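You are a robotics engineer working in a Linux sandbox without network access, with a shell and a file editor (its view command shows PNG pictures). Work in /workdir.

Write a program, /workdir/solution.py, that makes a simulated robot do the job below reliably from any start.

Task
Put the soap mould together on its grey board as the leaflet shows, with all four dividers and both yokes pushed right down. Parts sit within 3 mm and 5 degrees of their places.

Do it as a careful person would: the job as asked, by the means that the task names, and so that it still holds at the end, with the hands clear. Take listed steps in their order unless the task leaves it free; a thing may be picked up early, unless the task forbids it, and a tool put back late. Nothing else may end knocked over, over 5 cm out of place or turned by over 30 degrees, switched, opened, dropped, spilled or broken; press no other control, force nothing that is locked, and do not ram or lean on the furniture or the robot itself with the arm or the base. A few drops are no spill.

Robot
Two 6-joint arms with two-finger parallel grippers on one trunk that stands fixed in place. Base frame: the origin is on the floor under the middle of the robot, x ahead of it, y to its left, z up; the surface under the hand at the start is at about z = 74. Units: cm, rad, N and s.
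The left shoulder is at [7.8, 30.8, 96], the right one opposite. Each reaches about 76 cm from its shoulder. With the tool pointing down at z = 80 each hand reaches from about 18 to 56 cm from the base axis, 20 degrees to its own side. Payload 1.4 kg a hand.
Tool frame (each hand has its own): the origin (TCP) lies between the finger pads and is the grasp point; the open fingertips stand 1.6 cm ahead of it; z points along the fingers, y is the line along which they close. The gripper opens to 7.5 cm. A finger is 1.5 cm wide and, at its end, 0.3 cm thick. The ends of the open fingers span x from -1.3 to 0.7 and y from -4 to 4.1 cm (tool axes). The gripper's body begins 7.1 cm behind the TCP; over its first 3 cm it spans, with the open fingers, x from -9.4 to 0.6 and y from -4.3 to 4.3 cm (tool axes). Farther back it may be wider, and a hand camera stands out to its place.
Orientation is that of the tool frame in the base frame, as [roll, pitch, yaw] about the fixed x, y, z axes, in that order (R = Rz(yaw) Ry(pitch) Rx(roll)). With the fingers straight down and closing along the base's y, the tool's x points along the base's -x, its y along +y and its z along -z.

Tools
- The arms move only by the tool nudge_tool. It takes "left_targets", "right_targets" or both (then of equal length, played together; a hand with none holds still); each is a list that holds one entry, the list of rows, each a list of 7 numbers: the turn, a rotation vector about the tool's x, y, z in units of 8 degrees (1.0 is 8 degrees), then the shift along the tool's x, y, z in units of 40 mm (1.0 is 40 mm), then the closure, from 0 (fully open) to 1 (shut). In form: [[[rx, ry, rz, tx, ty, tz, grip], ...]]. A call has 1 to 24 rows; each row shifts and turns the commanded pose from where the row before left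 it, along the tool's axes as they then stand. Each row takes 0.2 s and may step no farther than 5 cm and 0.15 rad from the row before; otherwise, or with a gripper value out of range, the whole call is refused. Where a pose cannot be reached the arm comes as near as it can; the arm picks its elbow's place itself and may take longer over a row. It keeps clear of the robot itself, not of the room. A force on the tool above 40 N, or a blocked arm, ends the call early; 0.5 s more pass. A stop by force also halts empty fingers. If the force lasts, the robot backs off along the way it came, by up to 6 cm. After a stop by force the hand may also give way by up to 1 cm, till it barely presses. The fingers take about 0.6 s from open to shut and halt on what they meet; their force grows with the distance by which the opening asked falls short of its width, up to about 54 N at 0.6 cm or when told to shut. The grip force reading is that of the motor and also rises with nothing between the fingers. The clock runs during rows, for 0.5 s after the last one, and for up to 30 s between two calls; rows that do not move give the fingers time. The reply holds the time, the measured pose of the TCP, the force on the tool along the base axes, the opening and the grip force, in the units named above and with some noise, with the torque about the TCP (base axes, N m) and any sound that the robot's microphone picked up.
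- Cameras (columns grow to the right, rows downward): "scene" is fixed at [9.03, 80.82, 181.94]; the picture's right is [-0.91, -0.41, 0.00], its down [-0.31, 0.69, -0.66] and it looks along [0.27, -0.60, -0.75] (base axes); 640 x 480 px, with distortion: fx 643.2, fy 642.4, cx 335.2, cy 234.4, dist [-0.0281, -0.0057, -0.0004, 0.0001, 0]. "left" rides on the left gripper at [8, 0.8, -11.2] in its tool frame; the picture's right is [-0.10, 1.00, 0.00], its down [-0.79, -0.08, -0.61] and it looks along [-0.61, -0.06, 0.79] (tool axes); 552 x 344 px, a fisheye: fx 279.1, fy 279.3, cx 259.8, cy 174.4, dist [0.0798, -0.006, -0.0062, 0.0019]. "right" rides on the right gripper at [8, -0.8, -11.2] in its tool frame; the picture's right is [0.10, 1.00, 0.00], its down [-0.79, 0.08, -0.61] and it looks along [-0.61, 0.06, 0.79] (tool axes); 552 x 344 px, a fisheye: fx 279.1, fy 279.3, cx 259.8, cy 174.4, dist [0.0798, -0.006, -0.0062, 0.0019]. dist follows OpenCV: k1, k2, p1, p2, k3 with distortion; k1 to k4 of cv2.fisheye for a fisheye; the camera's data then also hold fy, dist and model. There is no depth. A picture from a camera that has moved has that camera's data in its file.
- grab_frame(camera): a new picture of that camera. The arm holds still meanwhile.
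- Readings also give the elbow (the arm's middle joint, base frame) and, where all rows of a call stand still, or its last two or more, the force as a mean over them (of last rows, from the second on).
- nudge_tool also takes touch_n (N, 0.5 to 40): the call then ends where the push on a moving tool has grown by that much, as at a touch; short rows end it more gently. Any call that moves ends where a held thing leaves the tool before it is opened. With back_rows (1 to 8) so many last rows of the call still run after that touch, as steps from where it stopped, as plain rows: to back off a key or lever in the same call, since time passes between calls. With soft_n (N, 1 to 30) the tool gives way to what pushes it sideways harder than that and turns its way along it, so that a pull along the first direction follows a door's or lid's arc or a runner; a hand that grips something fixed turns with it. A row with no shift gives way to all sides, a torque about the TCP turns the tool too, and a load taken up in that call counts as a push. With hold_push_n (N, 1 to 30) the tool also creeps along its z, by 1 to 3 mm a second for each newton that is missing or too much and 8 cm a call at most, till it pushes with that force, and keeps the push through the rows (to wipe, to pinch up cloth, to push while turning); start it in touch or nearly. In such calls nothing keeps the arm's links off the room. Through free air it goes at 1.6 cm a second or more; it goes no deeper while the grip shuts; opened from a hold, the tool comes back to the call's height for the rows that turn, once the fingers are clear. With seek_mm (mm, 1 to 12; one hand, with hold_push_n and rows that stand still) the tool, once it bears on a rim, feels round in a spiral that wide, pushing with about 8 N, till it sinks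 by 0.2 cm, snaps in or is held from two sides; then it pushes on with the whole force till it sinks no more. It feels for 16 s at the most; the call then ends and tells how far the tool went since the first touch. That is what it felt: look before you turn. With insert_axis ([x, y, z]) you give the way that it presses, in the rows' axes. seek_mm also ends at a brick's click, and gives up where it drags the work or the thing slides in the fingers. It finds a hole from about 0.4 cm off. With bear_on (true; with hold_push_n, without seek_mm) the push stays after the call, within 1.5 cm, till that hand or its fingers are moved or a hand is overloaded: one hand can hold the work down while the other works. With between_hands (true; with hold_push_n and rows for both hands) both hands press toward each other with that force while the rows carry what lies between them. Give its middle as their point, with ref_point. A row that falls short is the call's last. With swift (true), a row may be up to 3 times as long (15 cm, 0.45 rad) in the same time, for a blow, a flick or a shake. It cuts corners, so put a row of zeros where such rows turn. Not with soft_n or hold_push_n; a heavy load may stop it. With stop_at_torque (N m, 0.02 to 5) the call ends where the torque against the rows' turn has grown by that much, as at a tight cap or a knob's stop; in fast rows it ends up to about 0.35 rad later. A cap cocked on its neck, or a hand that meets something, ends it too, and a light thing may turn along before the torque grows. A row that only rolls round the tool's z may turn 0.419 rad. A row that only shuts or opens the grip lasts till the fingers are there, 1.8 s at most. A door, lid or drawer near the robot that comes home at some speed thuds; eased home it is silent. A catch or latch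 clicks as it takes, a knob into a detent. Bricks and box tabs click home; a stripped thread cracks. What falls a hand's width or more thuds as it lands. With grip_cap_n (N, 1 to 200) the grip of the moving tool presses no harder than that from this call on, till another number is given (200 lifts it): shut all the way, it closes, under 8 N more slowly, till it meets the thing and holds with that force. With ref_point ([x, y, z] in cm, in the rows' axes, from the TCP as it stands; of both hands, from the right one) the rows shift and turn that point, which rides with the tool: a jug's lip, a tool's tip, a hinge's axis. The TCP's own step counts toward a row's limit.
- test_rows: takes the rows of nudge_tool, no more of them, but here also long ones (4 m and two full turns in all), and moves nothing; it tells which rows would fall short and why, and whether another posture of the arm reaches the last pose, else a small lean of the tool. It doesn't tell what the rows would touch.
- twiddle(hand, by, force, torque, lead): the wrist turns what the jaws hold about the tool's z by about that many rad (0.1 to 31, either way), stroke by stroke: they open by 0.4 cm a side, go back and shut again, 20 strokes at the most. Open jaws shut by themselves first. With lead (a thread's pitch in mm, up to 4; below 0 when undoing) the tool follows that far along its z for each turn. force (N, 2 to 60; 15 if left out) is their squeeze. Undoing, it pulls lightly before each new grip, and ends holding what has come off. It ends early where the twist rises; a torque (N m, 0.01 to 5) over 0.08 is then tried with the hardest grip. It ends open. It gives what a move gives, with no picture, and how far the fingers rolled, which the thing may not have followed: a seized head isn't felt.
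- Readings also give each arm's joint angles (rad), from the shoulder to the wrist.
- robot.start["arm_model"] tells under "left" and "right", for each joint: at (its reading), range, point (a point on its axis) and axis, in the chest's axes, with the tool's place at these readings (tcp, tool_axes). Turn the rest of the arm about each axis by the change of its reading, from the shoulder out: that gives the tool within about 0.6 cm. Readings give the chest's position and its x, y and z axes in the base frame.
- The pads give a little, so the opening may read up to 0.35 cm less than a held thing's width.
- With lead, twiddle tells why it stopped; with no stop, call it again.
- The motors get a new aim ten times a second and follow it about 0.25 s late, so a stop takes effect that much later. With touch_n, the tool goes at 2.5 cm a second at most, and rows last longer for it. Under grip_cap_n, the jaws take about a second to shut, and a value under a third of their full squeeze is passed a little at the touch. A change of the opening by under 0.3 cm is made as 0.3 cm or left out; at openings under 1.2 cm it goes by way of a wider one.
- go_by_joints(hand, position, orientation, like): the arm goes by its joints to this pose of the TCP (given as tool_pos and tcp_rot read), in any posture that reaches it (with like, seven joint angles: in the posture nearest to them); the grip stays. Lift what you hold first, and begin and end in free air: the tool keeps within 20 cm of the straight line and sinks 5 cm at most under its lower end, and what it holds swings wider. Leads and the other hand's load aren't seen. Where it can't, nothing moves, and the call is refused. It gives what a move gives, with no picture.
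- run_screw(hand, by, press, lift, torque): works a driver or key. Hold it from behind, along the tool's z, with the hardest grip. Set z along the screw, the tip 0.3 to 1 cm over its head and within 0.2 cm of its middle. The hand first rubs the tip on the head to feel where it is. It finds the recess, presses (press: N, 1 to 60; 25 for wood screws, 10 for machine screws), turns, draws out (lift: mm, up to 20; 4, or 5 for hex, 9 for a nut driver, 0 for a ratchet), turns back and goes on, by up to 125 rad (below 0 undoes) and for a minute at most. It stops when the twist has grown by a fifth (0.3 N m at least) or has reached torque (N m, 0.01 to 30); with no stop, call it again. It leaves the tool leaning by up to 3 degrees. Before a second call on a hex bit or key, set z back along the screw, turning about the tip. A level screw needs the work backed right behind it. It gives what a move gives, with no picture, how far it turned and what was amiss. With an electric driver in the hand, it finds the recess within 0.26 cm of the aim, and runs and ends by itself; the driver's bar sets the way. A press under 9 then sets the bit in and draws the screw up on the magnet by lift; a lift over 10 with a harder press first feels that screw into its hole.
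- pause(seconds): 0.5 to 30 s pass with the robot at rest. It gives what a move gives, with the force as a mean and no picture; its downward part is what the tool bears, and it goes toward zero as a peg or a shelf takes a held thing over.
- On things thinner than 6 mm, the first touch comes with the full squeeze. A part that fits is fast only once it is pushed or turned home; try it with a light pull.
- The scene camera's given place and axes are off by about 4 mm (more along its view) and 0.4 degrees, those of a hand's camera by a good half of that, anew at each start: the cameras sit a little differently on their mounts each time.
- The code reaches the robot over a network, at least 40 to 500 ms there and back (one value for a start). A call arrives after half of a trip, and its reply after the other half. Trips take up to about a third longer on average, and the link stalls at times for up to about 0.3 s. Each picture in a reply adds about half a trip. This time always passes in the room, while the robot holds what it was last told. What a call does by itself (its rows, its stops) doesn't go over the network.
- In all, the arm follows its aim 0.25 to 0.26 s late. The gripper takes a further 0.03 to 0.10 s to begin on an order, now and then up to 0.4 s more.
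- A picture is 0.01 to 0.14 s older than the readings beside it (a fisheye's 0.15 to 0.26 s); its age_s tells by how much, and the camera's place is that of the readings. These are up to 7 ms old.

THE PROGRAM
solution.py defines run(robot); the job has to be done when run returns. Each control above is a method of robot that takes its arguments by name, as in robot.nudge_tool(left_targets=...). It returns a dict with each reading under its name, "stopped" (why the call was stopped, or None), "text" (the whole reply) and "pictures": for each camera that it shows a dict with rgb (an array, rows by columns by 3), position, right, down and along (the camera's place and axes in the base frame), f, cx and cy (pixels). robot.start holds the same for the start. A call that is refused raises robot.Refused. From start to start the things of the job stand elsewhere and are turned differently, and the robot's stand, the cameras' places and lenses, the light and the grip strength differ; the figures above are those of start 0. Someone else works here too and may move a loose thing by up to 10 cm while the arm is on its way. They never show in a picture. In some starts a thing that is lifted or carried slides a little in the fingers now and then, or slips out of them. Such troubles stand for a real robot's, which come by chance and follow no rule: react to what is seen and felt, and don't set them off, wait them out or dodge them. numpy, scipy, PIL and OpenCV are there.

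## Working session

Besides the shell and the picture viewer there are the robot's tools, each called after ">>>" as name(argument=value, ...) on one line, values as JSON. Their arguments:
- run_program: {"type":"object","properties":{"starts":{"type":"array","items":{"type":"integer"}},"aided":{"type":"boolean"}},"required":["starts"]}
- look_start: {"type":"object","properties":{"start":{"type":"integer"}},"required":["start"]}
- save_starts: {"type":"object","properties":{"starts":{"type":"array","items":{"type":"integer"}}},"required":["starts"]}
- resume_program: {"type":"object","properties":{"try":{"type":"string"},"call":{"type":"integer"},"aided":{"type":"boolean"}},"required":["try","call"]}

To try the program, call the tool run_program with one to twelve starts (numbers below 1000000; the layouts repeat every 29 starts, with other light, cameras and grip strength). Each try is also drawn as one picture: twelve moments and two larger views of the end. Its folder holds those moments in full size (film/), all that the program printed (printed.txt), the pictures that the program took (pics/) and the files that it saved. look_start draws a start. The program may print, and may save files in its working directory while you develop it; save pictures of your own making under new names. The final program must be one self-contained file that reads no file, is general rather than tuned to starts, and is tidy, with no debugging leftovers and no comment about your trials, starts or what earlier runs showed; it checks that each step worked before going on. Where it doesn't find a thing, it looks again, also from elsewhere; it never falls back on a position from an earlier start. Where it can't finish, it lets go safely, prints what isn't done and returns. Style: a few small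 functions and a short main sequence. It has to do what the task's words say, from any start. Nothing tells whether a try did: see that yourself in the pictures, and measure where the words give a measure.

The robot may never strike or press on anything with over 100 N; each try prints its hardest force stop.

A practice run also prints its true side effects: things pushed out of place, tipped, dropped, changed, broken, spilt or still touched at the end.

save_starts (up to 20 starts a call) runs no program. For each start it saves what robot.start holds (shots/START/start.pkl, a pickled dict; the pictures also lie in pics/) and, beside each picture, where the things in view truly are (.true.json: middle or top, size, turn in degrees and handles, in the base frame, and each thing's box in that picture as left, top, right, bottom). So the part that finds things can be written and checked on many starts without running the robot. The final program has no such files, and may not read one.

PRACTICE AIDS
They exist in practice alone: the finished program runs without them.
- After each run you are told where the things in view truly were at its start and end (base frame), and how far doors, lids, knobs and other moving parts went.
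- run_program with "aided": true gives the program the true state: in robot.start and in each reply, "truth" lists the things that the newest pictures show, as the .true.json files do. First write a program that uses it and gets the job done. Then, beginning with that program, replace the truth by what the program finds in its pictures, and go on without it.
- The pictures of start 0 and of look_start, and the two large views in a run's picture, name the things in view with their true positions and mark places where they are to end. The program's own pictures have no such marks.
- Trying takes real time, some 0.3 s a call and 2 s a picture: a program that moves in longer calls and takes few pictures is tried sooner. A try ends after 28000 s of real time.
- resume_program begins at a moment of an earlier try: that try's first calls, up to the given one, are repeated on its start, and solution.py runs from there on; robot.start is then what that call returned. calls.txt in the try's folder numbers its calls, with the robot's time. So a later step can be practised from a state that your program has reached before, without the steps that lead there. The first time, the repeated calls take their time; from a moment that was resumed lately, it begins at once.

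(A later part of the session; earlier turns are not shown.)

```bash
cd /workdir && cat m/h_survey.py m/i_choice.py m/j_pick.py
```

```text
# ---------------------------------------------------------------- the survey

SURVEY = [(0, 0, 0), (10, -13, 30), (32, -14, 0), (33, 2, -30), (26, 12, 30), (4, 11, -20),
          (-12, -12, -30), (-32, -13, 0), (-38, 3, 30), (-28, 14, 0), (-18, 4, -40)]


def look(world, arm, target, distance=30, turn=0.):
    """A picture of the target, or None where this arm can't get one."""
    q = viewpoint(world, arm, np.array(target, float), distance, turn)
    if q is not None:
        call_up(world, arm, q)
        return arm.picture()


def find_board(world, arm):
    """Looks from where the hand is, then round the table in front of the robot."""
    if world.find_board(arm.picture(), True):
        return
    for x, y in product((40, 52, 30), (-10, -35, 10)):
        picture = look(world, arm, (x, y, 0), 36)
        if picture and world.find_board(picture, True):
            return
    raise Trouble('the board was not found')


def reach_to(world, arm, spot):
    return length(arm.root(world.belief.x)[:2, 3] - spot[:2])


def look_round(world, spots):
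    """Pictures of these spots (x, y, turn of the hand), each by the nearest arm that is tied to the board."""
    arms, pictures = [arm for arm in world.arms if arm.tied], []
    for arm, spot in product(arms, spots):
        if arm is min(arms, key=lambda other: reach_to(world, other, spot)):
            pictures += sight(world, arm, spot)
    return pictures


def sight(world, arm, spot):
    picture = look(world, arm, (*spot[:2], 2), 30, spot[2] * DEG)
    if picture:
        world.learn(picture, 20, .01)
    return [picture] if picture else []


def survey(world):
    right, left = world.arms
    find_board(world, right)
    nearer_left = [spot for spot in SURVEY if reach_to(world, left, spot) < reach_to(world, right, spot)]
    pictures = look_round(world, [spot for spot in SURVEY if spot not in nearer_left])
    for turn in (0, -40, 40) if nearer_left else ():
        picture = look(world, left, (-3, 0, 0), 32, turn * DEG)
        if picture and world.find_board(picture, False):
            pictures.append(picture)
            break
    return pictures + look_round(world, nearer_left)


def standing(shape):
    return spread((.5, .5, .1), (2, .5, 3)) if shape in DIVIDERS else STANDING


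def missing(world):
    return [shape for shape, seats in SEATS.items() for _ in seats[sum(p.shape is shape for p in world.parts):]]


def free_seats(world, shape):
    return [seat for seat in SEATS[shape] if not any(p.seat is seat for p in world.parts)]


def try_parts(world, pictures, guesses):
    """Keeps those of the guessed parts (shape, pose, seat) that the pictures bear out."""
    new = [Thing(world.belief, shape, pose, standing(shape) if seat is None else LET_GO, seat)
           for shape, pose, seat in guesses]
    world.parts += new
    for reach, trust in ((12, .01), (6, .03), (3, 1)) if new else ():
        due, found = np.ones(len(new)), np.zeros(len(new))
        for picture in pictures:
            world.learn(picture, reach, trust)
            due, found = due + [p.shown for p in new], found + [p.shown * p.match for p in new]
        for part in new:
            if part.shape in GROOVED and part.seat is None and groove_side(pictures, part) < 0:
                part.reset(part.pose() @ about(Z, np.pi), STANDING / 2)
        for part, share in list(zip(new, found / due)):
            note('  guess', reach, part.shape.name, round(share, 2), part.pose()[:3, 3]) if len(new) < 5 else 0  # dev
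            if share < .4 and reach == 3:
                world.parts.remove(part)


def find_parts(world, pictures):
    """Adds the parts that are still missing, as far as these pictures show them standing loose."""
    guesses, taken = [], [(p.shape, p.pose()) for p in world.parts]
    for shape, count in Counter(missing(world)).items():
        poses = spot_parts(pictures, shape, RACK_FLOOR * (shape in DIVIDERS), footprints(taken, 1, GRID))[:count]
        guesses += [(shape, pose, None) for pose in poses]
        taken += [(shape, pose) for pose in poses if shape in GROOVED]
    try_parts(world, pictures, guesses)


def take_stock(world):
    """Finds the board, the parts and what stands in the way."""
    pictures = survey(world)
    for picture in pictures:
        world.learn(picture, 6, .03)
    find_parts(world, pictures)
    world.set_heights(carve(pictures, [(t.shape, t.pose()) for t in world.board + world.parts]))


def search(world):
    """Looks for missing parts: round where they were last seen, then all over the table."""
    near = [(x + dx, y + dy, turn) for x, y, _ in world.last_seen[-1:]
            for dx, dy, turn in ((0, 0, 0), (8, -4, 40), (-8, 3, -40))]
    pictures, known = [], list(world.parts)
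    for spots in near, SURVEY:
        if missing(world):
            pictures += look_round(world, spots)
            for shape, seat in [(shape, seat) for shape in SEATS for seat in free_seats(world, shape)]:
                if shape in missing(world):
                    try_parts(world, pictures, [(shape, seat, seat)])
            find_parts(world, pictures)
    found = [(p.shape, p.pose()) for p in world.parts if p not in known and p.shape not in DIVIDERS]
    world.set_heights(np.where(footprints(found, 2.5, GRID[::4, ::4]), 0, world.heights))
    if missing(world):
        raise Trouble(f'the search did not find every {missing(world)[0].name}')
# ---------------------------------------------------------------- choosing what to do next

# How far from its near end the fingers may take a part and how far below its top (best first), and their play on letting go.
HOLDS = {SIDE: ((9, 7.5, 6), (2, 1.2, .4), 1.6), END: ((4.8, 3.3), (2.2, 1.3, .4), 1.6), LONG: ((5.6, 4.3), (1.2, .6), 1.2),
         CROSS: ((2.4, 1.7), (1.2, .6), 1.2), YOKE: ((6, 5), (.7, 0), .35)}
# The heights over its seat at which a part can catch on its way down, and which parts take it.
LEDGES = {SIDE: [1.15], END: [5.5], LONG: [4.7], CROSS: [4.7, 2.25], YOKE: [2.2, 1.2]}
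RECEIVERS = {SIDE: None, END: SIDE, LONG: END, CROSS: LONG, YOKE: SIDE}
HOVER = 5
# Ways to come down on a part: the hand's sideways lean, the play between the fingers, and how awkward that is.
APPROACHES = [(tip * DEG, play + abs(tip) / 25, abs(tip) / 7 + 4 - 2 * play)
              for play in (2, 1.1) for tip in (0, -10, 10, -20, 20)]
Move = namedtuple('Move', 'cost part arm grasp tip gap goal seat')


def grasps(shape):
    """Tool poses in a part's axes, and how awkward each is."""
    spots, depths, _ = HOLDS[shape]
    flip, spot, depth, lean = np.array(list(product((0, 180), range(len(spots)), range(len(depths)), range(-20, 46, 5)))).T
    tcp = shift(np.take(spots, spot) - shape.half_length, 0, shape.height - np.take(depths, depth))
    return about(Z, flip * DEG) @ tcp @ about(Y, -lean * DEG) @ DOWN, .6 * spot + 2 * depth + ((lean - 7) / 15)**2


def tipped(pose, tip):
    """The pose leant about the x axis through its own origin."""
    origin = shift(*np.moveaxis(pose[..., :3, 3], -1, 0))
    return origin @ about(X, tip) @ inv(origin) @ pose


def strain(world, arm, part, tools, rise, play):
    """How hard it is for the hand to be at each of these poses and to rise from it; infinite where it can't."""
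    q = arm.joints(np.array([tools, shift(0, 0, rise) @ tools]))
    stretched = np.exp(-((q[..., 2] - ELBOW_BEND) / .45)**2)
    cost = np.where(slack(q) > .04, 3 * np.exp(-slack(q) / .1) + 4 * stretched, np.inf).sum(0)
    fine = np.isfinite(cost)
    room = clearance(world, arm, q[:, fine], hand_balls(2 * part.shape.half_width + play, .75), [part]).min(0)
    cost[fine] += np.where(room > -.05, 3 * np.exp(-room / .4), np.inf)
    return cost


def shelves(world, part):
    """Poses in which a part can stand on the plate while the grip is changed."""
    poses = np.array([flat(0, y, yaw * DEG, PLATE.height) for y in (0, -2, 2) for yaw in range(-180, 180, 10)])
    ends = put(poses, load_balls(part.shape, shift(0, 0, 0))[:, :3])
    beside = [box_distance(put(inv(p.pose()), ends), p.shape.bounds) for p in world.parts if p.seat is not None]
    return poses[np.min(beside + [6.1 - abs(ends[..., Y])], (0, 2)) > 1.3]


def ways_in(shape, seat):
    """Poses in which a part may be put into its seat, and how awkward each is. A side may lean, for more reach."""
    if shape is SIDE:
        tips = np.array([0, 3, 5, 7])
        return tipped(seat, tips * DEG), .8 * tips
    flips = np.array([0] if shape is END else [0, np.pi])
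    return seat @ about(Z, flips), 0 * flips


def moves(world, part, seats):
    """The best first move toward each seat: straight there, or to the plate for a change of grip."""
    shape, arms = part.shape, [arm for arm in world.arms if arm.tied]
    holds, awkward = grasps(shape)

    def strains(tools, rise, play):
        return np.array([strain(world, arm, part, tools, rise, play) for arm in arms])

    picks = np.array([strains(part.pose() @ tipped(holds, tip), HOVER, play) + extra for tip, play, extra in APPROACHES])
    for failure in part.failures:
        picks[:, arms.index(failure.arm)] += 5 * np.exp(-np.linalg.norm(holds - failure.grasp, axis=(1, 2)))
    take, found, stops = (picks.min(0) + awkward)[:, None], [], None
    for seat in seats:
        goals, extra = ways_in(shape, seat)
        place = strains(goals[:, None] @ holds, LEDGES[shape][0] + 1.5, HOLDS[shape][2]) + extra[:, None]
        cost = take + place
        if cost.min() > 12 and shape in GROOVED:
            if stops is None:
                stops = shelves(world, part)
                there = strains(stops[:, None] @ holds, HOVER, 2)
            detour = take + there + (there + awkward + place.min(1)[:, None]).min((0, 2))[:, None] + 10
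            if detour.size and detour.min() < cost.min():
                cost, goals, seat = detour, stops, None
        a, g, h = np.unravel_index(cost.argmin(), cost.shape)
        tip, play, _ = APPROACHES[picks[:, a, h].argmin()]
        found.append(Move(cost.min(), part, arms[a], holds[h], tip, 2 * shape.half_width + play, goals[g], seat))
    return found


def next_move(world, shape):
    """The move toward the first free seat, with the loose parts shared out among the free seats in the easiest way."""
    seats = free_seats(world, shape)
    table = [moves(world, p, seats) for p in world.parts if p.shape is shape and p.seat is None]
    shares = [[table[i][j] for j, i in enumerate(order)] for order in permutations(range(len(table)))]
    best = min(shares, key=lambda share: sum(min(m.cost, 99) for m in share) + .01 * min(share[0].cost, 99))
    if np.isinf(best[0].cost):
        raise Trouble(f'no way to bring a {shape.name} to its place')
    return best[0]


# ---------------------------------------------------------------- picking up

IN_HAND = spread((.2, .05, .12), (.5, 1.5, .5))
CREEP = spread((.015, .003, .015), (.02, .4, .02))
SLID = spread((.25, .01, .5), (.1, 5, .1))
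SLIDES = np.array([(0, 0, 0)] + list(product(np.arange(-4, 5) / 10, np.arange(-15, 4) / 10, np.arange(-20, 21) * .7 * DEG)))


def rate_slides(world, picture, part):
    """Ways in which the held part may have slid, and how much better each explains the picture than no slide."""
    things, eye, own = world.board + world.parts, inv(picture.pose), part.own_pose()
    slides = np.c_[SLIDES[:, :2] @ own[:3, ::2].T, np.outer(SLIDES[:, 2], (0, 1, 0))]
    edges = Edges(picture, [(t.shape, eye @ t.pose()) for t in things], [things.index(part)])
    if edges.crisp.sum() < 4:
        return slides, np.zeros(len(slides))
    tensor = edge_tensor(cv2.GaussianBlur(picture.rgb, (0, 0), .8))
    tensor /= cv2.dilate(tensor[..., 0] + tensor[..., 1], np.ones((5, 5)))[..., None] + 8**2
    uv = picture.pixels(put(eye @ part.holder.tool() @ twist(slides) @ own, edges.points[edges.crisp]))
    (nx, ny), weight = edges.normal[edges.crisp].T, edges.weight[edges.crisp]
    crosswise = abs(ny) > .7
    weight /= np.where(crosswise, max(weight @ crosswise, 8), 2 * max(weight @ ~crosswise, 8))
    support = (sample(tensor, uv) * np.c_[nx * nx, ny * ny, 2 * nx * ny]).sum(-1) @ weight
    return slides, support - support[0] - .03 * length(slides / SLID)**2


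def refit_load(world, picture, part, slides):
    """Fits the held part anew from each of these slides, and keeps the fit that matches best."""
    part.loosen(SLID)
    known, trials = world.belief.x, []
    for slide in slides:
        start = known.copy()
        start[part.at] += slide
        world.learn(picture, 6, 0, start)
        trials.append((part.match - .1 * length(slide[:3]), world.belief.x))
        world.belief.x = known
    world.learn(picture, 3, start=max(trials, key=lambda trial: trial[0])[1])
    note('  SLID', (world.belief.x - known)[part.at] / spread(1, 1), len(slides), part.shown, round(part.match, 2))  # dev


def watch_load(world, arm, touching=False):
    """Finds out how the part now sits in the fingers. In free air, a slide has to show against two backgrounds."""
    part, support = arm.load, 0
    part.loosen(CREEP * (3 if touching else 1))
    for other in world.parts:
        other.loosen(SEATED / 3 * (other.seat is not None))
    for needed in (.3,) if touching else (.2, .4):
        if needed == .4:
            arm.rise(1.5)
        picture = arm.picture()
        world.learn(picture, 12)
        slides, rating = rate_slides(world, picture, part)
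        support, lost = support + rating, part.shown > 25 and part.match < .5
        note('  load', part.shown, round(part.match, 2), 'open', arm.opening, untwist(part.own_pose() @ inv(part.origin)) / spread(1, 1), round(rating.max(), 2))  # dev
        if support.max() < needed and not lost:
            return
    drops = np.outer((.4, .9, 1.4, 1.9, 2.5) if lost else (), np.r_[-part.own_pose()[:3, Z], 0, 0, 0])
    refit_load(world, picture, part, [slides[support.argmax()], *drops])


def check_view(world, arm, sure=None):
    """Takes a picture with an empty hand, and forgets the parts that are not where they should be."""
    for part in world.parts:
        part.loosen(standing(part.shape) / (2 if part is sure else 10) if part.seat is None else SEATED / 2)
    world.learn(arm.picture(), 20)
    gone = [p for p in world.parts if p.match < .2 and p.shown > 50 or p is sure and p.match < .4]
    for part in gone:
        note('  GONE', part.shape.name, part.shown, part.match)  # dev
        world.forget(part)
    if gone:
        raise Trouble(f'the {gone[0].shape.name} is not where it was')


def pick(world, move):
    part, arm = move.part, move.arm
    arm.gap = move.gap
    grip = part.pose() @ tipped(move.grasp, move.tip)
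    call_up(world, arm, arm.joints(shift(0, 0, HOVER) @ grip))
    for _ in range(3):
        check_view(world, arm, part)
        note('  seen', part.shown, round(part.match, 2), untwist(inv(grip) @ part.pose() @ tipped(move.grasp, move.tip)) / spread(1, 1))  # dev
        grip = part.pose() @ tipped(move.grasp, move.tip)
        if length((arm.tool() - grip)[:2, 3]) < .4:
            break
        arm.glide(shift(0, 0, HOVER) @ grip)
    arm.glide(grip, free=False)
    note('  down', untwist(inv(grip) @ arm.tool()) / spread(1, 1))  # dev
    if (arm.tool() - grip)[Z, 3] < .8:
        arm.set_gap(0)
    if abs(arm.opening + .07 - 2 * part.shape.half_width) > .2:
        arm.set_gap(move.gap)
        arm.rise(HOVER)
        raise Trouble(f'the fingers did not get hold of the {part.shape.name}')
    off = untwist(inv(grip) @ arm.tool()) * (1, 0, 1, 0, 1, 0)
    part.reset(inv(move.grasp @ twist(off)), IN_HAND, arm)
    arm.load, part.seat = part, None
    arm.rise(5.5)
    watch_load(world, arm)
```

```bash
cd /workdir && cat m/k_insert.py m/l_main.py tmp/devlog.py; cat tmp/lib.py tmp/t40.py tmp/t39.py tmp/t19.py
```

```text
# ---------------------------------------------------------------- putting in

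SEATED = spread((.06, .06, .03), (.8, .2, .3))
LET_GO = spread((.1, .1, .25), (2, 1, .7))
INSPECTION = [(0, -3, 0), (5, 0, 40), (-5, 0, -40)]
SEARCH = [(0, 0), (0, 0), (0, 0), (0, .05), (0, -.05), (.08, 0), (-.08, 0), (0, .1), (0, -.1), (0, 0), (.17, 0), (-.17, 0)]


def feet(shape, pose):
    """Both ends of a part's lower edge."""
    return put(pose, np.outer((-1, 1), (shape.half_length, 0, 0)))


def level(pose):
    return flat(*pose[:2, 3], heading(pose), pose[Z, 3])


def misfit(part, goal):
    """How far each end of the part's lower edge is from the goal: along, across and up."""
    return (feet(part.shape, inv(level(goal)) @ part.pose()) - feet(part.shape, np.eye(4))).T


def place_of(world, move):
    """The move's goal, shifted and turned as the parts that take this one really sit."""
    shape = move.part.shape
    takers = [p for p in world.parts if p.shape is RECEIVERS[shape] and p.seat is not None]
    if not takers:
        return move.goal
    ends = []
    for end in feet(shape, shift(0, 0, LEDGES[shape][0]) @ move.goal):
        taker = min(takers, key=lambda p: length(p.seat[:3, 3] - end))
        ends.append(put(taker.pose() @ inv(taker.seat), end[None])[0])
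    (x, y, _), (dx, dy, _) = np.mean(ends, 0), ends[1] - ends[0]
    return flat(x, y, np.arctan2(dy, dx), move.goal[Z, 3])


def carry(arm, goal, *heights, **options):
    """Takes the load to these heights over the goal, one after the other."""
    arm.glide(*[shift(0, 0, height) @ goal @ inv(arm.load.own_pose()) for height in heights], pace=.3, **options)


def lined_up(part, goal, height):
    along, across, up = misfit(part, goal)
    return abs(along.mean()) < .08 and abs(across).max() < .05 and abs(up - height).max() < .25


def line_up(world, move, offset, height):
    """Brings the load over its place. Friction lets the joints land a little differently each time, so it comes
    down anew till the readings, and then a picture, show it in line."""
    for _ in range(3):
        goal = place_of(world, move) @ offset
        for _ in range(4):
            carry(move.arm, goal, height + .5, height)
            note('    miss', misfit(move.part, goal).ravel()[1:] * 10)  # dev
            if lined_up(move.part, goal, height):
                break
        watch_load(world, move.arm)
        goal = place_of(world, move) @ offset
        note('    SEEN', misfit(move.part, goal).ravel()[1:] * 10)  # dev
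        if lined_up(move.part, goal, height):
            break
    return goal


def sink(arm, goal, heights, give):
    """Lowers the load step by step, till something holds it up by more than this."""
    for height in heights:
        carry(arm, goal, height, free=False)
        note('  sink', round(height, 2), misfit(arm.load, goal).ravel()[1:] * 10)  # dev
        if misfit(arm.load, goal)[Z].mean() > height + give:
            break


def pass_ledge(world, move, ledge):
    """Dips the load past a ledge; where it catches, lifts it and tries again, later a little aside."""
    part, arm, height = move.part, move.arm, ledge + .35 + .02 * move.part.shape.half_length
    for along, across in SEARCH:
        goal = line_up(world, move, shift(along, across, 0), height)
        sink(arm, goal, (ledge - .65, ledge - 1.3), .45)
        watch_load(world, arm, touching=True)
        note('  DIP', ledge, misfit(part, place_of(world, move)).ravel()[1:] * 10, along, across)  # dev
        if misfit(part, goal)[Z].max() < ledge - .68:
            return
        arm.rise(max(.3, height + .15 - misfit(part, goal)[Z].min()))
    raise Trouble(f'the {part.shape.name} does not go in')


def let_go(world, arm, play, seat):
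    part = arm.load
    pose = level(part.pose()) if seat is None else seat
    arm.set_gap(2 * part.shape.half_width + play)
    part.reset(pose, LET_GO)
    arm.load, part.seat = None, seat
    arm.rise(HOVER)
    check_view(world, arm, part)
    for p in world.parts:  # dev
        if p.seat is not None: note('  LEFT', p.shape.name, p.shown, round(p.match, 2), untwist(inv(p.seat) @ p.pose()) / spread(.1, 1))  # dev


def at_home(part):
    return part.seat is not None and abs(misfit(part, part.seat)).max() < .3


def confirm(world, parts):
    """Looks at these parts from several sides. Those that are not right down in their seats count as loose again."""
    pictures = look_round(world, INSPECTION)
    for part in parts:
        part.reset(part.pose(), LET_GO)
    for reach, trust in (6, .03), (3, 1):
        for picture in pictures:
            world.learn(picture, reach, trust)
    for p in parts:  # dev
        note('  CONFIRM', p.shape.name, p.shown, round(p.match, 2), misfit(p, p.seat).ravel()[1:] * 10)  # dev
    for part in [p for p in parts if not at_home(p)][-1:]:
        part.seat = None
        raise Trouble(f'the {part.shape.name} is not right down in its place')


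def insert(world, move):
    part, arm, ledges = move.part, move.arm, LEDGES[move.part.shape]
    travel(world, arm, arm.joints(shift(0, 0, ledges[0] + 1.7) @ move.goal @ inv(part.own_pose())))
    watch_load(world, arm)
    for ledge in ledges:
        if misfit(part, move.goal)[Z].max() > ledge - .68:
            pass_ledge(world, move, ledge)
    sink(arm, place_of(world, move), np.arange(-.7, ledges[-1] - 1.3, 1.3)[::-1], 1.2)
    note('  DOWN', misfit(part, move.goal).ravel()[1:] * 10)  # dev
    let_go(world, arm, HOLDS[part.shape][2], move.seat)
    if not at_home(part):
        confirm(world, [part])


def set_down(world, arm, goal):
    travel(world, arm, arm.joints(shift(0, 0, 3) @ goal @ inv(arm.load.own_pose())))
    watch_load(world, arm)
    sink(arm, goal, (1, .3, -.3), .45)
    let_go(world, arm, 2, None)
# ---------------------------------------------------------------- the job

def free_hand(world, arm, origin):
    """After trouble, puts a part that is still held back where it came from, or else down where it is."""
    arm.read(arm.robot.pause(seconds=.7))
    if arm.load and arm.opening > .15:
        with suppress(Trouble):
            arm.rise(max(0, 9 - arm.load.pose()[Z, 3]))
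            set_down(world, arm, origin)
    if arm.load:
        note('DROPPED', arm.load.pose()[:3, 3], arm.opening)  # dev
        with suppress(Trouble):
            if arm.opening > .15:
                sink(arm, level(arm.load.pose()), -np.arange(1, 30), 1)
        world.forget(arm.load)
        arm.set_gap(arm.opening + 1.5)
        arm.rise(HOVER)


def advance(world):
    """Does the next step of the job. Tells whether the mould is complete."""
    if missing(world):
        search(world)
    shapes = [shape for shape in SEATS if free_seats(world, shape)]
    if not shapes:
        confirm(world, [p for shape in SEATS for p in world.parts if p.shape is shape])
        return True
    move = next_move(world, shapes[0])
    note(describe(move))  # dev
    origin = move.part.pose()
    try:
        pick(world, move)
        if move.seat is None:
            set_down(world, move.arm, move.goal)
        else:
            insert(world, move)
    except Trouble:
        move.part.failures.append(move)
        free_hand(world, move.arm, origin)
        raise
    return False


def assemble(world):
    troubles = []
    for _ in range(40):
        try:
            if advance(world):
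                return
        except Trouble as trouble:
            note('TROUBLE', trouble)  # dev
            print(f'Trying again: {trouble}.')
            troubles.append(str(trouble))
            if troubles[-3:] == 3 * troubles[-1:] and 'search' in troubles[-1] or len(troubles) > 11:
                break
    raise Trouble('still to be put in: ' + ', '.join(shape.name for shape in SEATS for _ in free_seats(world, shape)))


def run(robot):
    world = World(robot)
    try:
        take_stock(world)
        assemble(world)
        print('The mould is together.')
    except Trouble as trouble:
        print(f'Not done: {trouble}.')
    with suppress(Trouble):
        park(world, *world.arms)


_notes = []


def note(*a):
    _notes.append('[%d] ' % len(_log.log) + ' '.join(str(v) for v in a))


def describe(m):
    g=m.grasp; lean=np.arcsin(abs(g[X,Z]))*np.sign(g[X,Z]*-g[X,X])/DEG; sh=m.part.shape
    return 'MOVE %s %s%.1f/%d%s%s%s%s c%.0f%s'%(sh.name,m.arm.name[0].upper(),sh.half_length-abs(g[X,3]),round(lean),' t%d'%round(m.tip/DEG) if m.tip else '',' shallow'*int(abs(sh.height-g[Z,3]-HOLDS[sh][1][0])/.6),' tight'*int(m.gap-2*sh.half_width-abs(m.tip/DEG)/25<1.5),' in%d'%round(-m.goal[Y,Z]/DEG) if m.goal[Y,Z] else '',m.cost,'*' if m.seat is None else '')


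class _Log:
    def __init__(s, robot):
        s.robot, s.start, s.log, s.Refused = robot, robot.start, [], robot.Refused
    def __getattr__(s, name):
        def call(**k):
            r = getattr(s.robot, name)(**k)
            s.log.append((name, k, {a: ({c: {d: e for d, e in p.items() if d != 'rgb'} for c, p in b.items()} if a == 'pictures' else b) for a, b in r.items()}))
            if r.get('stopped') or 'out of reach' in r['text']: note('STOPPED', r.get('stopped'), r['text'][:300].replace('\n', ' '))
            return r
        return call


_run, _learn, _states = run, World.learn, []


def _learn2(w, picture, *a, **k):
    before = w.belief.x.copy()
    r = _learn(w, picture, *a, **k)
    if len(w.parts) and w.heights.min() <= 0:
        _states.append(dict(call=len(_log.log), arm=picture.arm.name, ok=r, x0=before, x=w.belief.x.copy(), sd=np.sqrt(np.diag(w.belief.P)), eye=picture.pose,
                            things=[(t.shape.name, t.pose(), t.shown, t.match, bool(t.holder), t.seat) for t in w.board + w.parts]))
    return r


World.learn = _learn2


def run(robot):
    import pickle, traceback, time
    global _log
    np.set_printoptions(precision=2, suppress=True, linewidth=170)
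    _log = _Log(robot); t = time.process_time()
    try:
        _run(_log)
    except Exception:
        note(traceback.format_exc()); print(traceback.format_exc()[-200:])
    print('calls', len(_log.log), 'pictures', sum(c[0] == 'grab_frame' for c in _log.log), 'cpu', round(time.process_time() - t), 'MB', __import__('resource').getrusage(0).ru_maxrss // 1024)
    pickle.dump((robot.start, _log.log), open('log.pkl', 'wb'))
    pickle.dump(_states, open('states.pkl', 'wb'))
    open('notes.txt', 'w').write('\n'.join(_notes) + '\n')
import glob,pickle,sys,time,json
for f in sorted(glob.glob('/workdir/m/[a-y]_*.py')): exec(compile(open(f).read(),f,'exec'))
np.set_printoptions(precision=2,suppress=True,linewidth=190)
TRUTH=pickle.load(open('/workdir/tmp/truth.pkl','rb'))
def true_board(s):
    L=[t for t in TRUTH[s%29] if t['name']=='long divider'][0]
    return flat(*L['centre'][:2],L['yaw']*DEG,74)@flat(-6.5,21.4,-90*DEG)
def draw(pic,things,sc=2,poses=None):
    o=cv2.resize(np.clip(255*(pic.rgb[...,::-1]/255.)**.7,0,255).astype(np.uint8),None,fx=sc,fy=sc,interpolation=cv2.INTER_CUBIC)
    scene=[(t.shape,inv(pic.pose)@t.pose()) for t in things] if poses is None else poses
    e=Edges(pic,scene,range(len(scene))); off,w=e.find(pic,2)
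    for u,c,ww,f in zip((e.uv+.5)*sc-.5,e.crisp,w,off): cv2.circle(o,tuple(u.round().astype(int)),0,(0,255,0) if ww>0 and abs(f)<.8 else (0,0,255) if c else (255,0,255),-1)
    return o
def mont(ims,cols,f='/workdir/tmp/a.png'):
    ims=list(ims)
    while len(ims)%cols: ims.append(ims[0]*0)
    cv2.imwrite(f,np.vstack([np.hstack(ims[i:i+cols]) for i in range(0,len(ims),cols)]))
def shots_of(run):
    d=glob.glob(f'/workdir/runs/{run}')[0]; st,L=pickle.load(open(d+'/log.pkl','rb')); fs=[f for f in sorted(glob.glob(d+'/pics/*.png'),key=lambda f:int(f.split('/')[-1].split('_')[0])) if '/000_' not in f]
    out=[]; last=st
    for n,k,r in L:
        if n=='grab_frame':
            f=fs[len(out)]; r['pictures'][k['camera']]['rgb']=cv2.imread(f)[...,::-1].copy(); out.append((k['camera'],last,r,f))
        elif 'right_tool_pos' in r: last=r
    return st,out,L
def replay_survey(run,n=99):
    st,S,L=shots_of(run)
    class R: start=st
    w=World(R); P=[]; seen=set()
    for h,last,r,f in S[:n]:
        a=[a for a in w.arms if a.name==h][0]; a.read(last); p=Picture(r['pictures'][h],a); p.shot=r['pictures'][h]
        if h not in seen:
            ok=w.find_board(p,not seen); seen.add(h)
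        else: ok=w.learn(p,20,.01)
        p.ok=ok; p.stat=[(int(t.shown),round(float(t.match),2)) for t in w.board]; P.append(p)
    return w,P
KIND={'mould side':(SIDE,180),'mould end':(END,90),'yoke':(YOKE,90),'long divider':(LONG,0),'cross divider':(CROSS,90)}
def true_parts(s,truth=None):
    B=inv(true_board(s)); return [(KIND[t['name']][0],B@flat(*t['centre'][:2],(t['yaw']+KIND[t['name']][1])*DEG,t['foot_top_z'][0])) for t in truth or TRUTH[s%29] if t['name'] in KIND]
def reading(st,r,h):
    T=shift(*r[h+'_tool_pos']); T[:3,:3]=Rotation.from_euler('xyz',r[h+'_tcp_rot']).as_matrix()
    return inv(shift(*np.add(SHOULDERS[h],st['chest position'])))@T
def track(run):
    """per call: name, hand, aims (rows), q, reply"""
    st,L=pickle.load(open(glob.glob(f'/workdir/runs/{run}')[0]+'/log.pkl','rb')); A={h:reading(st,st,h) for h in SHOULDERS}; out=[]; last=None
    for i,(n,k,r) in enumerate(L):
        if n=='nudge_tool':
            h=[h for h in SHOULDERS if h+'_targets' in k][0]; aims=[A[h]]
            for row in k[h+'_targets'][0]: aims.append(aims[-1]@twist(np.r_[np.array(row[3:6])*4,np.array(row[:3])*8*DEG]))
            A[h]=aims[-1]; last=h,backward(np.array(aims))
        elif n=='go_by_joints':
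            h=k['hand']; A[h]=reading(st,{h+'_tool_pos':k['position'],h+'_tcp_rot':k['orientation']},h); last=h,backward(np.array([A[h]]*2))
        elif n!='pause' or last is None: continue
        out.append((i+1,n,last[0],last[1],backward(reading(st,r,last[0])),r))
    return out
def jac(q):
    T=forward(q); D=forward(q+1e-6*np.eye(6)); return np.c_[(D[:,:3,3]-T[:3,3])/100,Rotation.from_matrix(D[:,:3,:3]@T[:3,:3].T).as_rotvec()].T/1e-6
SHAPES={s.name:s for s in (BOARD,PLATE,SIDE,END,LONG,CROSS,YOKE)}
def states_of(run):
    """(state, picture) for each learn after the survey"""
    st,S,L=shots_of(run); d=glob.glob(f'/workdir/runs/{run}')[0]
    class R: start=st
    w=World(R); calls=[i+1 for i,c in enumerate(L) if c[0]=='grab_frame']
    for s in pickle.load(open(d+'/states.pkl','rb')):
        if s['call'] not in calls: continue
        h,last,r,f=S[calls.index(s['call'])]; a=[a for a in w.arms if a.name==h][0]; a.read(last)
        def pic(r=r,a=a,h=h,s=s,last=last):
            a.read(last); p=Picture(r['pictures'][h],a); p.pose=s['eye']; return p
        s['truth']=r.get('truth'); s['scene']=[(SHAPES[t[0]],inv(s['eye'])@t[1]) for t in s['things']]
        yield s,pic
exec(open('/workdir/tmp/lib.py').read())
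import re
run=sys.argv[1]; a,b=map(int,sys.argv[2:4]); s0=int(run.split('start')[1])
st,L=pickle.load(open(f'/workdir/runs/{run}/log.pkl','rb')); B=inv(true_board(s0))
T={i:(aims,q) for i,n,h,aims,q,r in track(run)}
for l in open(f'/workdir/runs/{run}/notes.txt'):
    m=re.match(r'\[(\d+)\] +(\w+) (.*)',l)
    if not m or not a<=int(m[1])<=b or m[2] not in sys.argv[4].split(','): continue
    c=int(m[1]); n,k,r=L[c-1]; x=''
    if n=='grab_frame':
        u=min([u for u in r['truth'] if 'side' in u['name']] or [None],key=lambda u:u and abs(put(B,np.array([u['centre']]))[0][0])+abs(put(B,np.array([u['centre']]))[0][1]-7))
        if u: x='true %s low %.1f span %.1f'%(put(B,np.array([u['centre']]))[0][:2],u['foot_top_z'][0]-75.4,np.diff(u['foot_top_z'])[0])
    elif c in T: x='q %s miss %s'%((T[c][1]/DEG).round(0),(T[c][1]-T[c][0][-1])/DEG)
    print(l.strip()[:75],x)
import re,sys,glob,numpy as np
from collections import defaultdict
np.set_printoptions(precision=1,suppress=True,linewidth=190)
H={'side':14,'end':6.55,'long divider':9.4,'cross divider':5.95,'yoke':9.2}
down=defaultdict(list); left=defaultdict(list); calls=defaultdict(list); dips=defaultdict(list)
for f in sorted(sum((glob.glob(f'/workdir/runs/{a}_*/notes.txt') for a in sys.argv[1:]),[])):
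    cur=None
    for l in open(f):
        m=re.match(r'\[(\d+)\] +(\w+) (.*)',l)
        if not m: continue
        c,k,rest=int(m[1]),m[2],m[3]; v=np.array(re.findall(r'-?\d+\.\d*(?:e[-+]\d+)?',rest[rest.find('['):]),float)
        if k=='MOVE': cur=[n for n in H if rest.startswith(n)][0]; c0=c; nd=0
        if k=='DIP': nd+=1
        if k=='DOWN': down[cur].append(v[-2:].max()); calls[cur].append(c-c0); dips[cur].append(nd)
        if k=='LEFT':
            n=[n for n in H if rest.startswith(n)][0]
            left[n].append((abs(v[0]),abs(v[1])+abs(v[5])*.1745*H[n],v[2]+abs(v[4])*.1745*H[n],abs(v[3])))
for n in H:
    print(n,'calls',np.percentile(calls[n],[50,90,100]),'dips',np.bincount(dips[n]),'DOWN',np.percentile(down[n],[0,50,90,100]),'LEFT along,across,up,roll 90/100:',*np.percentile(left[n],[90,100],axis=0))
exec(open('/workdir/tmp/lib.py').read())
run=sys.argv[1]; calls=list(map(int,sys.argv[2].split(','))); ims={}; full=len(sys.argv)>3
for s,pic in states_of(run):
    if s['call'] in calls: ims[s['call']]=s,pic
out=[]
for c,(s,pic) in ims.items():
    o=draw(pic(),None,2,s['scene']); o=cv2.resize(o,None,fx=.7,fy=.7,interpolation=cv2.INTER_AREA) if full else o[:600,250:800].copy(); cv2.putText(o,str(c),(5,25),0,.8,(255,255,255),2); out.append(o)
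mont(out,2 if full else 3)
```

```bash
cd /workdir && ls runs | tail -14; for s in 58 59 61 62 64 67 69 71 77 82 84 85; do echo "== $s"; grep -E "MOVE|TROUBLE|GONE|DROPPED|STOPPED" runs/021_start$s/notes.txt | sed 's/MOVE //; s/ divider//' | cut -c1-60 | tr '\n' ';'; echo; done; python3 tmp/t39.py 021
```

```text
020_start52
020_start55
021_start58
021_start59
021_start61
021_start62
021_start64
021_start67
021_start69
021_start71
021_start77
021_start82
021_start84
021_start85
== 58
[43] side L6.0/40 in5 c12;[192] side R9.0/25 t-10 c4;[231] end R4.8/10 c1;[274] end R3.3/35 shallow shallow shallow tight c13;[303] long R5.6/20 c3;[341] cross R2.4/15 c1;[381] cross R2.4/20 c2;[427] cross R2.4/15 c1;[459] yoke L6.0/15 shallow c4;[502] yoke R6.0/10 c4;
== 59
[43] side L6.0/35 in5 c12;[105] side R9.0/25 c3;[134] end R4.8/-5 t-20 c10;[175] end R4.8/25 c2;[214] long R5.6/10 c1;[248] cross R2.4/15 c1;[291] cross R2.4/15 c1;[337] cross R2.4/10 c1;[378] yoke L6.0/10 shallow c4;[429] yoke R6.0/5 c4;
== 61
[40] side L9.0/20 c4;[292] TROUBLE the side does not go in;[292] side L6.0/10 c4;[326] side L9.0/5 c1;[484] end R4.8/0 c2;[532] end R4.8/10 c1;
== 62
[40] side L7.5/45 c10;[293] side L9.0/10 c1;[335] end R4.8/20 t-20 c6;[376] end R4.8/25 c3;[407] long R5.6/15 c2;[446] cross R2.4/15 c1;[492] cross R2.4/20 c1;[558] cross R2.4/15 c1;[606] yoke L6.0/10 shallow c4;[655] yoke R6.0/10 shallow c4;[662]   GONE side 119.0 0.09243697478991597;[662]   GONE long 69.0 0.043478260869565216;[662]   GONE cross 59.0 0.0;[663] TROUBLE the side is not where it was;[673] yoke R5.0/5 c6;
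== 64
[42] side R9.0/15 c4;[75] side R9.0/10 c1;[110] end R4.8/20 t-10 c4;[142] end R4.8/-10 t-10 tight c6;[170] long R5.6/5 c1;[199] cross R2.4/10 c1;[243] cross R2.4/10 c1;[283] cross R2.4/10 c1;[318] yoke R6.0/40 t10 shallow c12;[357] yoke R6.0/5 c3;
== 67
[40] side L9.0/25 c5;[77] side L9.0/5 c1;[189] end R4.8/-10 t-20 c11;[225] end R3.3/20 t10 c6;[260] long R5.6/10 c1;[294] cross R2.4/10 c1;[335] cross R2.4/15 c1;[390] cross R2.4/10 c1;[427] yoke L6.0/5 shallow c4;[431]   GONE yoke 106.0 0.0;[432] TROUBLE the yoke is not where it was;[441] yoke L6.0/5 c3;[486] yoke R6.0/5 shallow c4;
== 69
[40] side R9.0/5 t10 c3;[116] side L9.0/0 c1;[228] end R4.8/-15 c3;[270] end R4.8/10 c1;[309] long R5.6/5 c1;[345] cross R2.4/10 c1;[376] cross R2.4/15 c1;[418] cross R2.4/10 c1;[484] yoke L6.0/5 shallow c4;[528] yoke L6.0/20 t10 shallow c10;[534]   GONE long 91.0 0.02197802197802198;[535] TROUBLE the long is not where it was;[546] yoke L5.0/20 t10 shallow tight c14;
== 71
[43] side L6.0/40 shallow tight in5 c17;[80] side L9.0/15 c1;[134] end R4.8/0 c4;[168] end R4.8/25 c2;[210] long R5.6/15 c1;[248] cross R2.4/15 c1;[304] cross R2.4/15 c1;[369]   GONE cross 103.0 0.038834951456310676;[370] TROUBLE the cross is not where it was;[380] cross R2.4/15 c1;[435] yoke L6.0/15 shallow c4;[484] yoke R6.0/10 shallow c4;
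== 77
[40] side R6.0/30 in3 c9;[80] side L9.0/15 c1;[312] end R4.8/5 c2;[348] end R4.8/25 c6;[381] long R5.6/15 c2;[422] cross R2.4/15 c1;[454] cross R2.4/20 c1;[487] cross R2.4/15 c1;[528] yoke L6.0/10 shallow c4;[573] yoke R6.0/10 shallow c4;
== 82
[40] side L6.0/35 in7 c13;[110] side L9.0/15 c1;[154] end R4.8/0 t-10 c3;[189] end R4.8/25 c3;[234] long R5.6/15 c1;[263] cross R2.4/15 c1;[333] cross R2.4/15 c1;[391] cross R2.4/15 c1;[428] yoke L6.0/20 t20 shallow tight c11;[473]   GONE cross 113.0 0.168141592920354;[473]   GONE cross 129.0 0.18604651162790697;[474] TROUBLE the cross is not where it was;[485] yoke R6.0/10 shallow c4;[495] STOPPED stopped in row 10 (right hand): the held thing;[497] DROPPED [ -5.59 -15.97   4.33] 0.0;[499] TROUBLE the right arm was stopped;[509] yoke R6.0/10 shallow c4;
== 84
[40] side L9.0/5 c2;[81] side R9.0/5 c1;[108] end R4.8/5 t10 c2;[141] end R4.8/10 t10 c3;[176] long R5.6/5 c1;[214] cross R2.4/10 c1;[294] cross R2.4/15 c1;[339] cross R2.4/10 c1;[383] yoke L6.0/5 shallow c4;[387]   GONE yoke 153.0 0.0;[388] TROUBLE the yoke is not where it was;[397] yoke L6.0/5 shallow c4;[441] yoke R6.0/0 t10 c7;
== 85
[43] side L7.5/45 c10;[46]   GONE long 53.0 0.18867924528301888;[47] TROUBLE the long is not where it was;[57] side L6.0/40 c11;[64] STOPPED stopped in row 11 (left hand): the held thing l;[66] DROPPED [-19.13  -1.63   5.68] 0.0;[68] TROUBLE the left arm was stopped;[77] side L7.5/45 c10;[80]   GONE long 52.0 0.19230769230769232;[81] TROUBLE the long is not where it was;[91] side L6.0/40 c11;[152] side L9.0/10 c1;[364] end R4.8/10 c1;[396] end R4.8/25 c3;[453] long R5.6/15 c1;[489] cross R2.4/15 c1;[545] cross R2.4/15 c1;[601] cross R2.4/15 c1;[647]   GONE cross 128.0 0.0546875;[648] TROUBLE the cross is not where it was;[658] yoke L6.0/10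 shallow c4;[709] yoke R6.0/10 shallow c4;
side calls [ 45.  191.8 249. ] dips [ 0 12  4  1  0  1  1  2  0  0  1  1  1] DOWN [-0.5  0.9  2.4  3.2] LEFT along,across,up,roll 90/100: [0.8 1.3 0.7 1. ] [1.8 2.  1.6 1.7]
end calls [32.  40.6 53. ] dips [ 0 22  1] DOWN [-1.9 -0.1  0.5  1.4] LEFT along,across,up,roll 90/100: [1.3 1.6 0.8 1.7] [2.3 2.4 1.8 2.5]
long divider calls [32. 35. 37.] dips [ 0 11] DOWN [-1.8 -0.6  0.1  0.4] LEFT along,across,up,roll 90/100: [1.4 1.7 0.9 0.8] [1.8 2.  1.8 1.6]
cross divider calls [41.  61.8 76. ] dips [ 0  0 26  5  1  1] DOWN [-1.   0.2  1.9  8.4] LEFT along,across,up,roll 90/100: [0.8 2.  0.8 1.3] [1.4 2.5 1.4 3.9]
yoke calls [43.5 51.8 63. ] dips [ 0  0 20  2] DOWN [-1.9 -0.6  0.4  0.9] LEFT along,across,up,roll 90/100: [0.7 0.9 0.9 0.9] [1.  1.3 1.1 1.2]
```

```bash
cd /workdir && cat tmp/t34.py tmp/t33.py tmp/t38.py tmp/t10.py; cat runs/021_start61/notes.txt | tail -40 | cut -c1-170
```

```text
exec(open('/workdir/tmp/lib.py').read())
run=sys.argv[1]; a,b=map(int,sys.argv[2:4]); name=sys.argv[4]
st,S,L=shots_of(run); s0=int(run.split('start')[1]); B=inv(true_board(s0))
for i,(n,k,r) in enumerate(L):
    if a<=i+1<=b and n=='grab_frame':
        print(i+1,[(put(B,np.array([u['centre']]))[0],u['foot_top_z'],u['yaw']) for u in r.get('truth',[]) if name in u['name']])
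calls=[i+1 for i,c in enumerate(L) if c[0]=='grab_frame']
if len(sys.argv)>5: mont([cv2.resize(cv2.imread(S[calls.index(int(c))][3])[:310,120:430],None,fx=1.5,fy=1.5,interpolation=cv2.INTER_CUBIC) for c in sys.argv[5].split(',')],3)
exec(open('/workdir/tmp/lib.py').read())
import os
for run in sys.argv[2:]:
  if not os.path.exists(f'/workdir/runs/{run}/log.pkl'): continue
  s0=int(run.split('start')[1]); B=inv(true_board(s0)); first=None
  for s,pic in states_of(run):
    held=[t for t in s['things'] if t[4]]
    if not held or not s['truth'] or held[0][0]!=sys.argv[1]: first=None; continue
    t=held[0]; sh=SHAPES[t[0]]; c=put(t[1],np.array([[0,0,sh.height/2]]))[0]
    tr=[u for u in s['truth'] if u['name'].endswith(t[0])]
    if not tr: continue
    u=min(tr,key=lambda u:length(c-put(B,np.array([u['centre']]))[0])); tc=put(B,np.array([u['centre']]))[0]
    if length(tc-c)>2.5: continue
    if first is None: print(); print(s0,t[0],s['arm'],end=': '); first=0
    first+=1
    span=u['foot_top_z'][1]-u['foot_top_z'][0]; roll=abs(t[1][2,1])
    far=np.sign((inv(t[1])@s['eye'])[0,3])*-1
    if first<9: print('%.1f/%.1f z%.0f |'%((span-sh.height*np.sqrt(1-roll**2)-2*sh.half_width*roll)/(2*sh.half_length)/DEG,-far*np.arcsin(t[1][2,0])/DEG,(c-tc)[2]*10),end=' ')
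exec(open('/workdir/tmp/lib.py').read())
SL=np.array([(0, 0, 0)] + list(product(np.arange(-4, 5) / 10, np.arange(-30, 4) / 10, np.arange(-20, 21) * .7 * DEG)))
D=pickle.load(open('tmp/sup1.pkl','rb'))+pickle.load(open('tmp/sup2.pkl','rb'))
s2=length(SL/(.25,.5,5*DEG))**2
want={(d[0],d[1]):d for d in D if (d[4]<.55 and d[3]>10) or (d[6]-.03*s2).max()>.35}
print(len(want))
for run in sorted({k[0] for k in want})[int(sys.argv[1])::2]:
    for s,pic in states_of(run):
        d=want.pop((run,s['call']),None)
        if d is None: continue
        p=pic(); i=[k for k,t in enumerate(s['things']) if t[4]][0]; tool=inv(p.arm.mount); own=inv(tool)@s['scene'][i][1]
        slides = np.c_[SL[:, :2] @ own[:3, ::2].T, np.outer(SL[:, 2], (0, 1, 0))]
        shapes=[a for a,b in s['scene']]
        def poses_for(x):
            P=np.array([np.broadcast_to(b,x.shape[:-1]+(4,4)) for a,b in s['scene']]); P[i]=tool@twist(x)@own; return P
        sup=d[6]-.03*length(SL[:,::2]/(.25,5*DEG))**2; res=[]
        c0=put(s['eye']@tool@own,np.array([[0,0,shapes[i].height/2]]))[0]
        for band in range(7):
            k=np.where((.35-SL[:,1])//.5==band,sup,-9).argmax()
            x,H,due,match=fit(p,shapes,poses_for,slides[k],(slides[k],np.diag(spread((.25,.05,.3),(.3,4,.3))**-2)),[i],6)
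            e=d[5]-(put(s['eye']@poses_for(x)[i],np.array([[0,0,shapes[i].height/2]]))[0]-c0)
            res.append((match[i],due[i],length(e)*10,sup[k]))
        print(run[-4:],s['call'],d[2][:4],'m%.2f e%.0f'%(d[4],length(d[5])*10),' '.join('%.2f/%d e%.0f'%r[:3]+('*' if r is max(res) else ' ') for r in res))
exec(open('/workdir/tmp/lib.py').read())
import os
SH={s.name:s for s in SEATS}
def load_world(s):
    f=glob.glob(f'/workdir/runs/01[12]_start{s}/world.pkl') or [f'/workdir/tmp/world{s}.pkl']
    x,P,origin,H,parts=pickle.load(open(f[0],'rb'))[:5]
    class R: start=pickle.load(open(f'/workdir/shots/{s}/start.pkl','rb'))
    w=World(R); n=len(w.belief.x); w.belief.x=x[:n].copy(); w.stand.origin=origin; w.set_heights(ndimage.grey_opening(H,2))
    for nm,T in parts: w.parts.append(Thing(w.belief,SH[nm],T,STANDING))
    for a in w.arms: a.tied=not(s in(6,23) and a.name=='left'); a.q=a.rest
    return w
def describe(m):
    g=m.grasp; lean=np.arcsin(abs(g[X,Z]))*np.sign(g[X,Z]*-g[X,X])/DEG; sh=m.part.shape
    return '%s%s%.1f/%d%s%s%s%s c%.0f%s'%(sh.name[0],m.arm.name[0].upper(),sh.half_length-abs(g[X,3]),round(lean),' t%d'%round(m.tip/DEG) if m.tip else '',' shallow'*int(abs(sh.height-g[Z,3]-HOLDS[sh][1][0])>.1),' tight'*int(m.gap-2*sh.half_width-abs(m.tip/DEG)/25<1.5),' in%d'%round(-m.goal[Y,Z]/DEG) if m.goal[Y,Z] else '',m.cost,'*' if m.seat is None else '')
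if __name__=='__main__':
  for s in map(int,sys.argv[1:]):
    w=load_world(s); o=[]; t=time.time(); tp=true_parts(s); E=[]
    for p in w.parts:
        T=p.pose(); m=np.pi*(2 if p.shape in GROOVED else 1)
        E.append(min((length(T[:2,3]-U[:2,3]),abs((heading(T)-heading(U)+m/2)%m-m/2)/DEG) for kk,U in tp if kk is p.shape))
    for shape in SEATS:
        for k in range(8):
            if all(p.seat is not None for p in w.parts if p.shape is shape): break
            try: m=next_move(w,shape)
            except Trouble as e: o.append(str(e)); break
            if shape not in (LONG,CROSS) or m.cost>3: o.append(describe(m))
            m.part.reset(m.goal if m.seat is None else m.seat,STANDING); m.part.seat=m.seat
    print(s,np.max(E,0).round(1),'|'.join(o),round(time.time()-t))
    _run(_log)
    ~~~~^^^^^^
  File "solution.py", line 1377, in run
    assemble(world)
    ~~~~~~~~^^^^^^^
  File "solution.py", line 1362, in assemble
    if advance(world):
       ~~~~~~~^^^^^^^
  File "solution.py", line 1353, in advance
    free_hand(world, move.arm, origin)
    ~~~~~~~~~^^^^^^^^^^^^^^^^^^^^^^^^^
  File "solution.py", line 1323, in free_hand
    set_down(world, arm, origin)
    ~~~~~~~~^^^^^^^^^^^^^^^^^^^^
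  File "solution.py", line 1312, in set_down
    watch_load(world, arm)
    ~~~~~~~~~~^^^^^^^^^^^^
  File "solution.py", line 1126, in watch_load
    arm.rise(1.5)
    ~~~~~~~~^^^^^
  File "solution.py", line 496, in rise
    self.glide(tools[max(0, np.cumprod(slack(self.joints(tools)) > .01).sum() - 1)])
    ~~~~~~~~~~^^^^^^^^^^^^^^^^^^^^^^^^^^^^^^^^^^^^^^^^^^^^^^^^^^^^^^^^^^^^^^^^^^^^^^
  File "solution.py", line 491, in glide
    self.follow(path, pace, **options)
    ~~~~~~~~~~~^^^^^^^^^^^^^^^^^^^^^^^
  File "solution.py", line 478, in follow
    self.play(np.array(aims[1:]), **options)
    ~~~~~~~~~^^^^^^^^^^^^^^^^^^^^^^^^^^^^^^^
  File "solution.py", line 454, in play
    reply = self.robot.nudge_tool(**{self.name + '_targets': [rows.tolist()]}, **options)
  File "solution.py", line 1402, in call
    r = getattr(s.robot, name)(**k)
           ~~~~~~~~~~~~^^
Refused: row 1 steps farther than a row can; nothing moved
```

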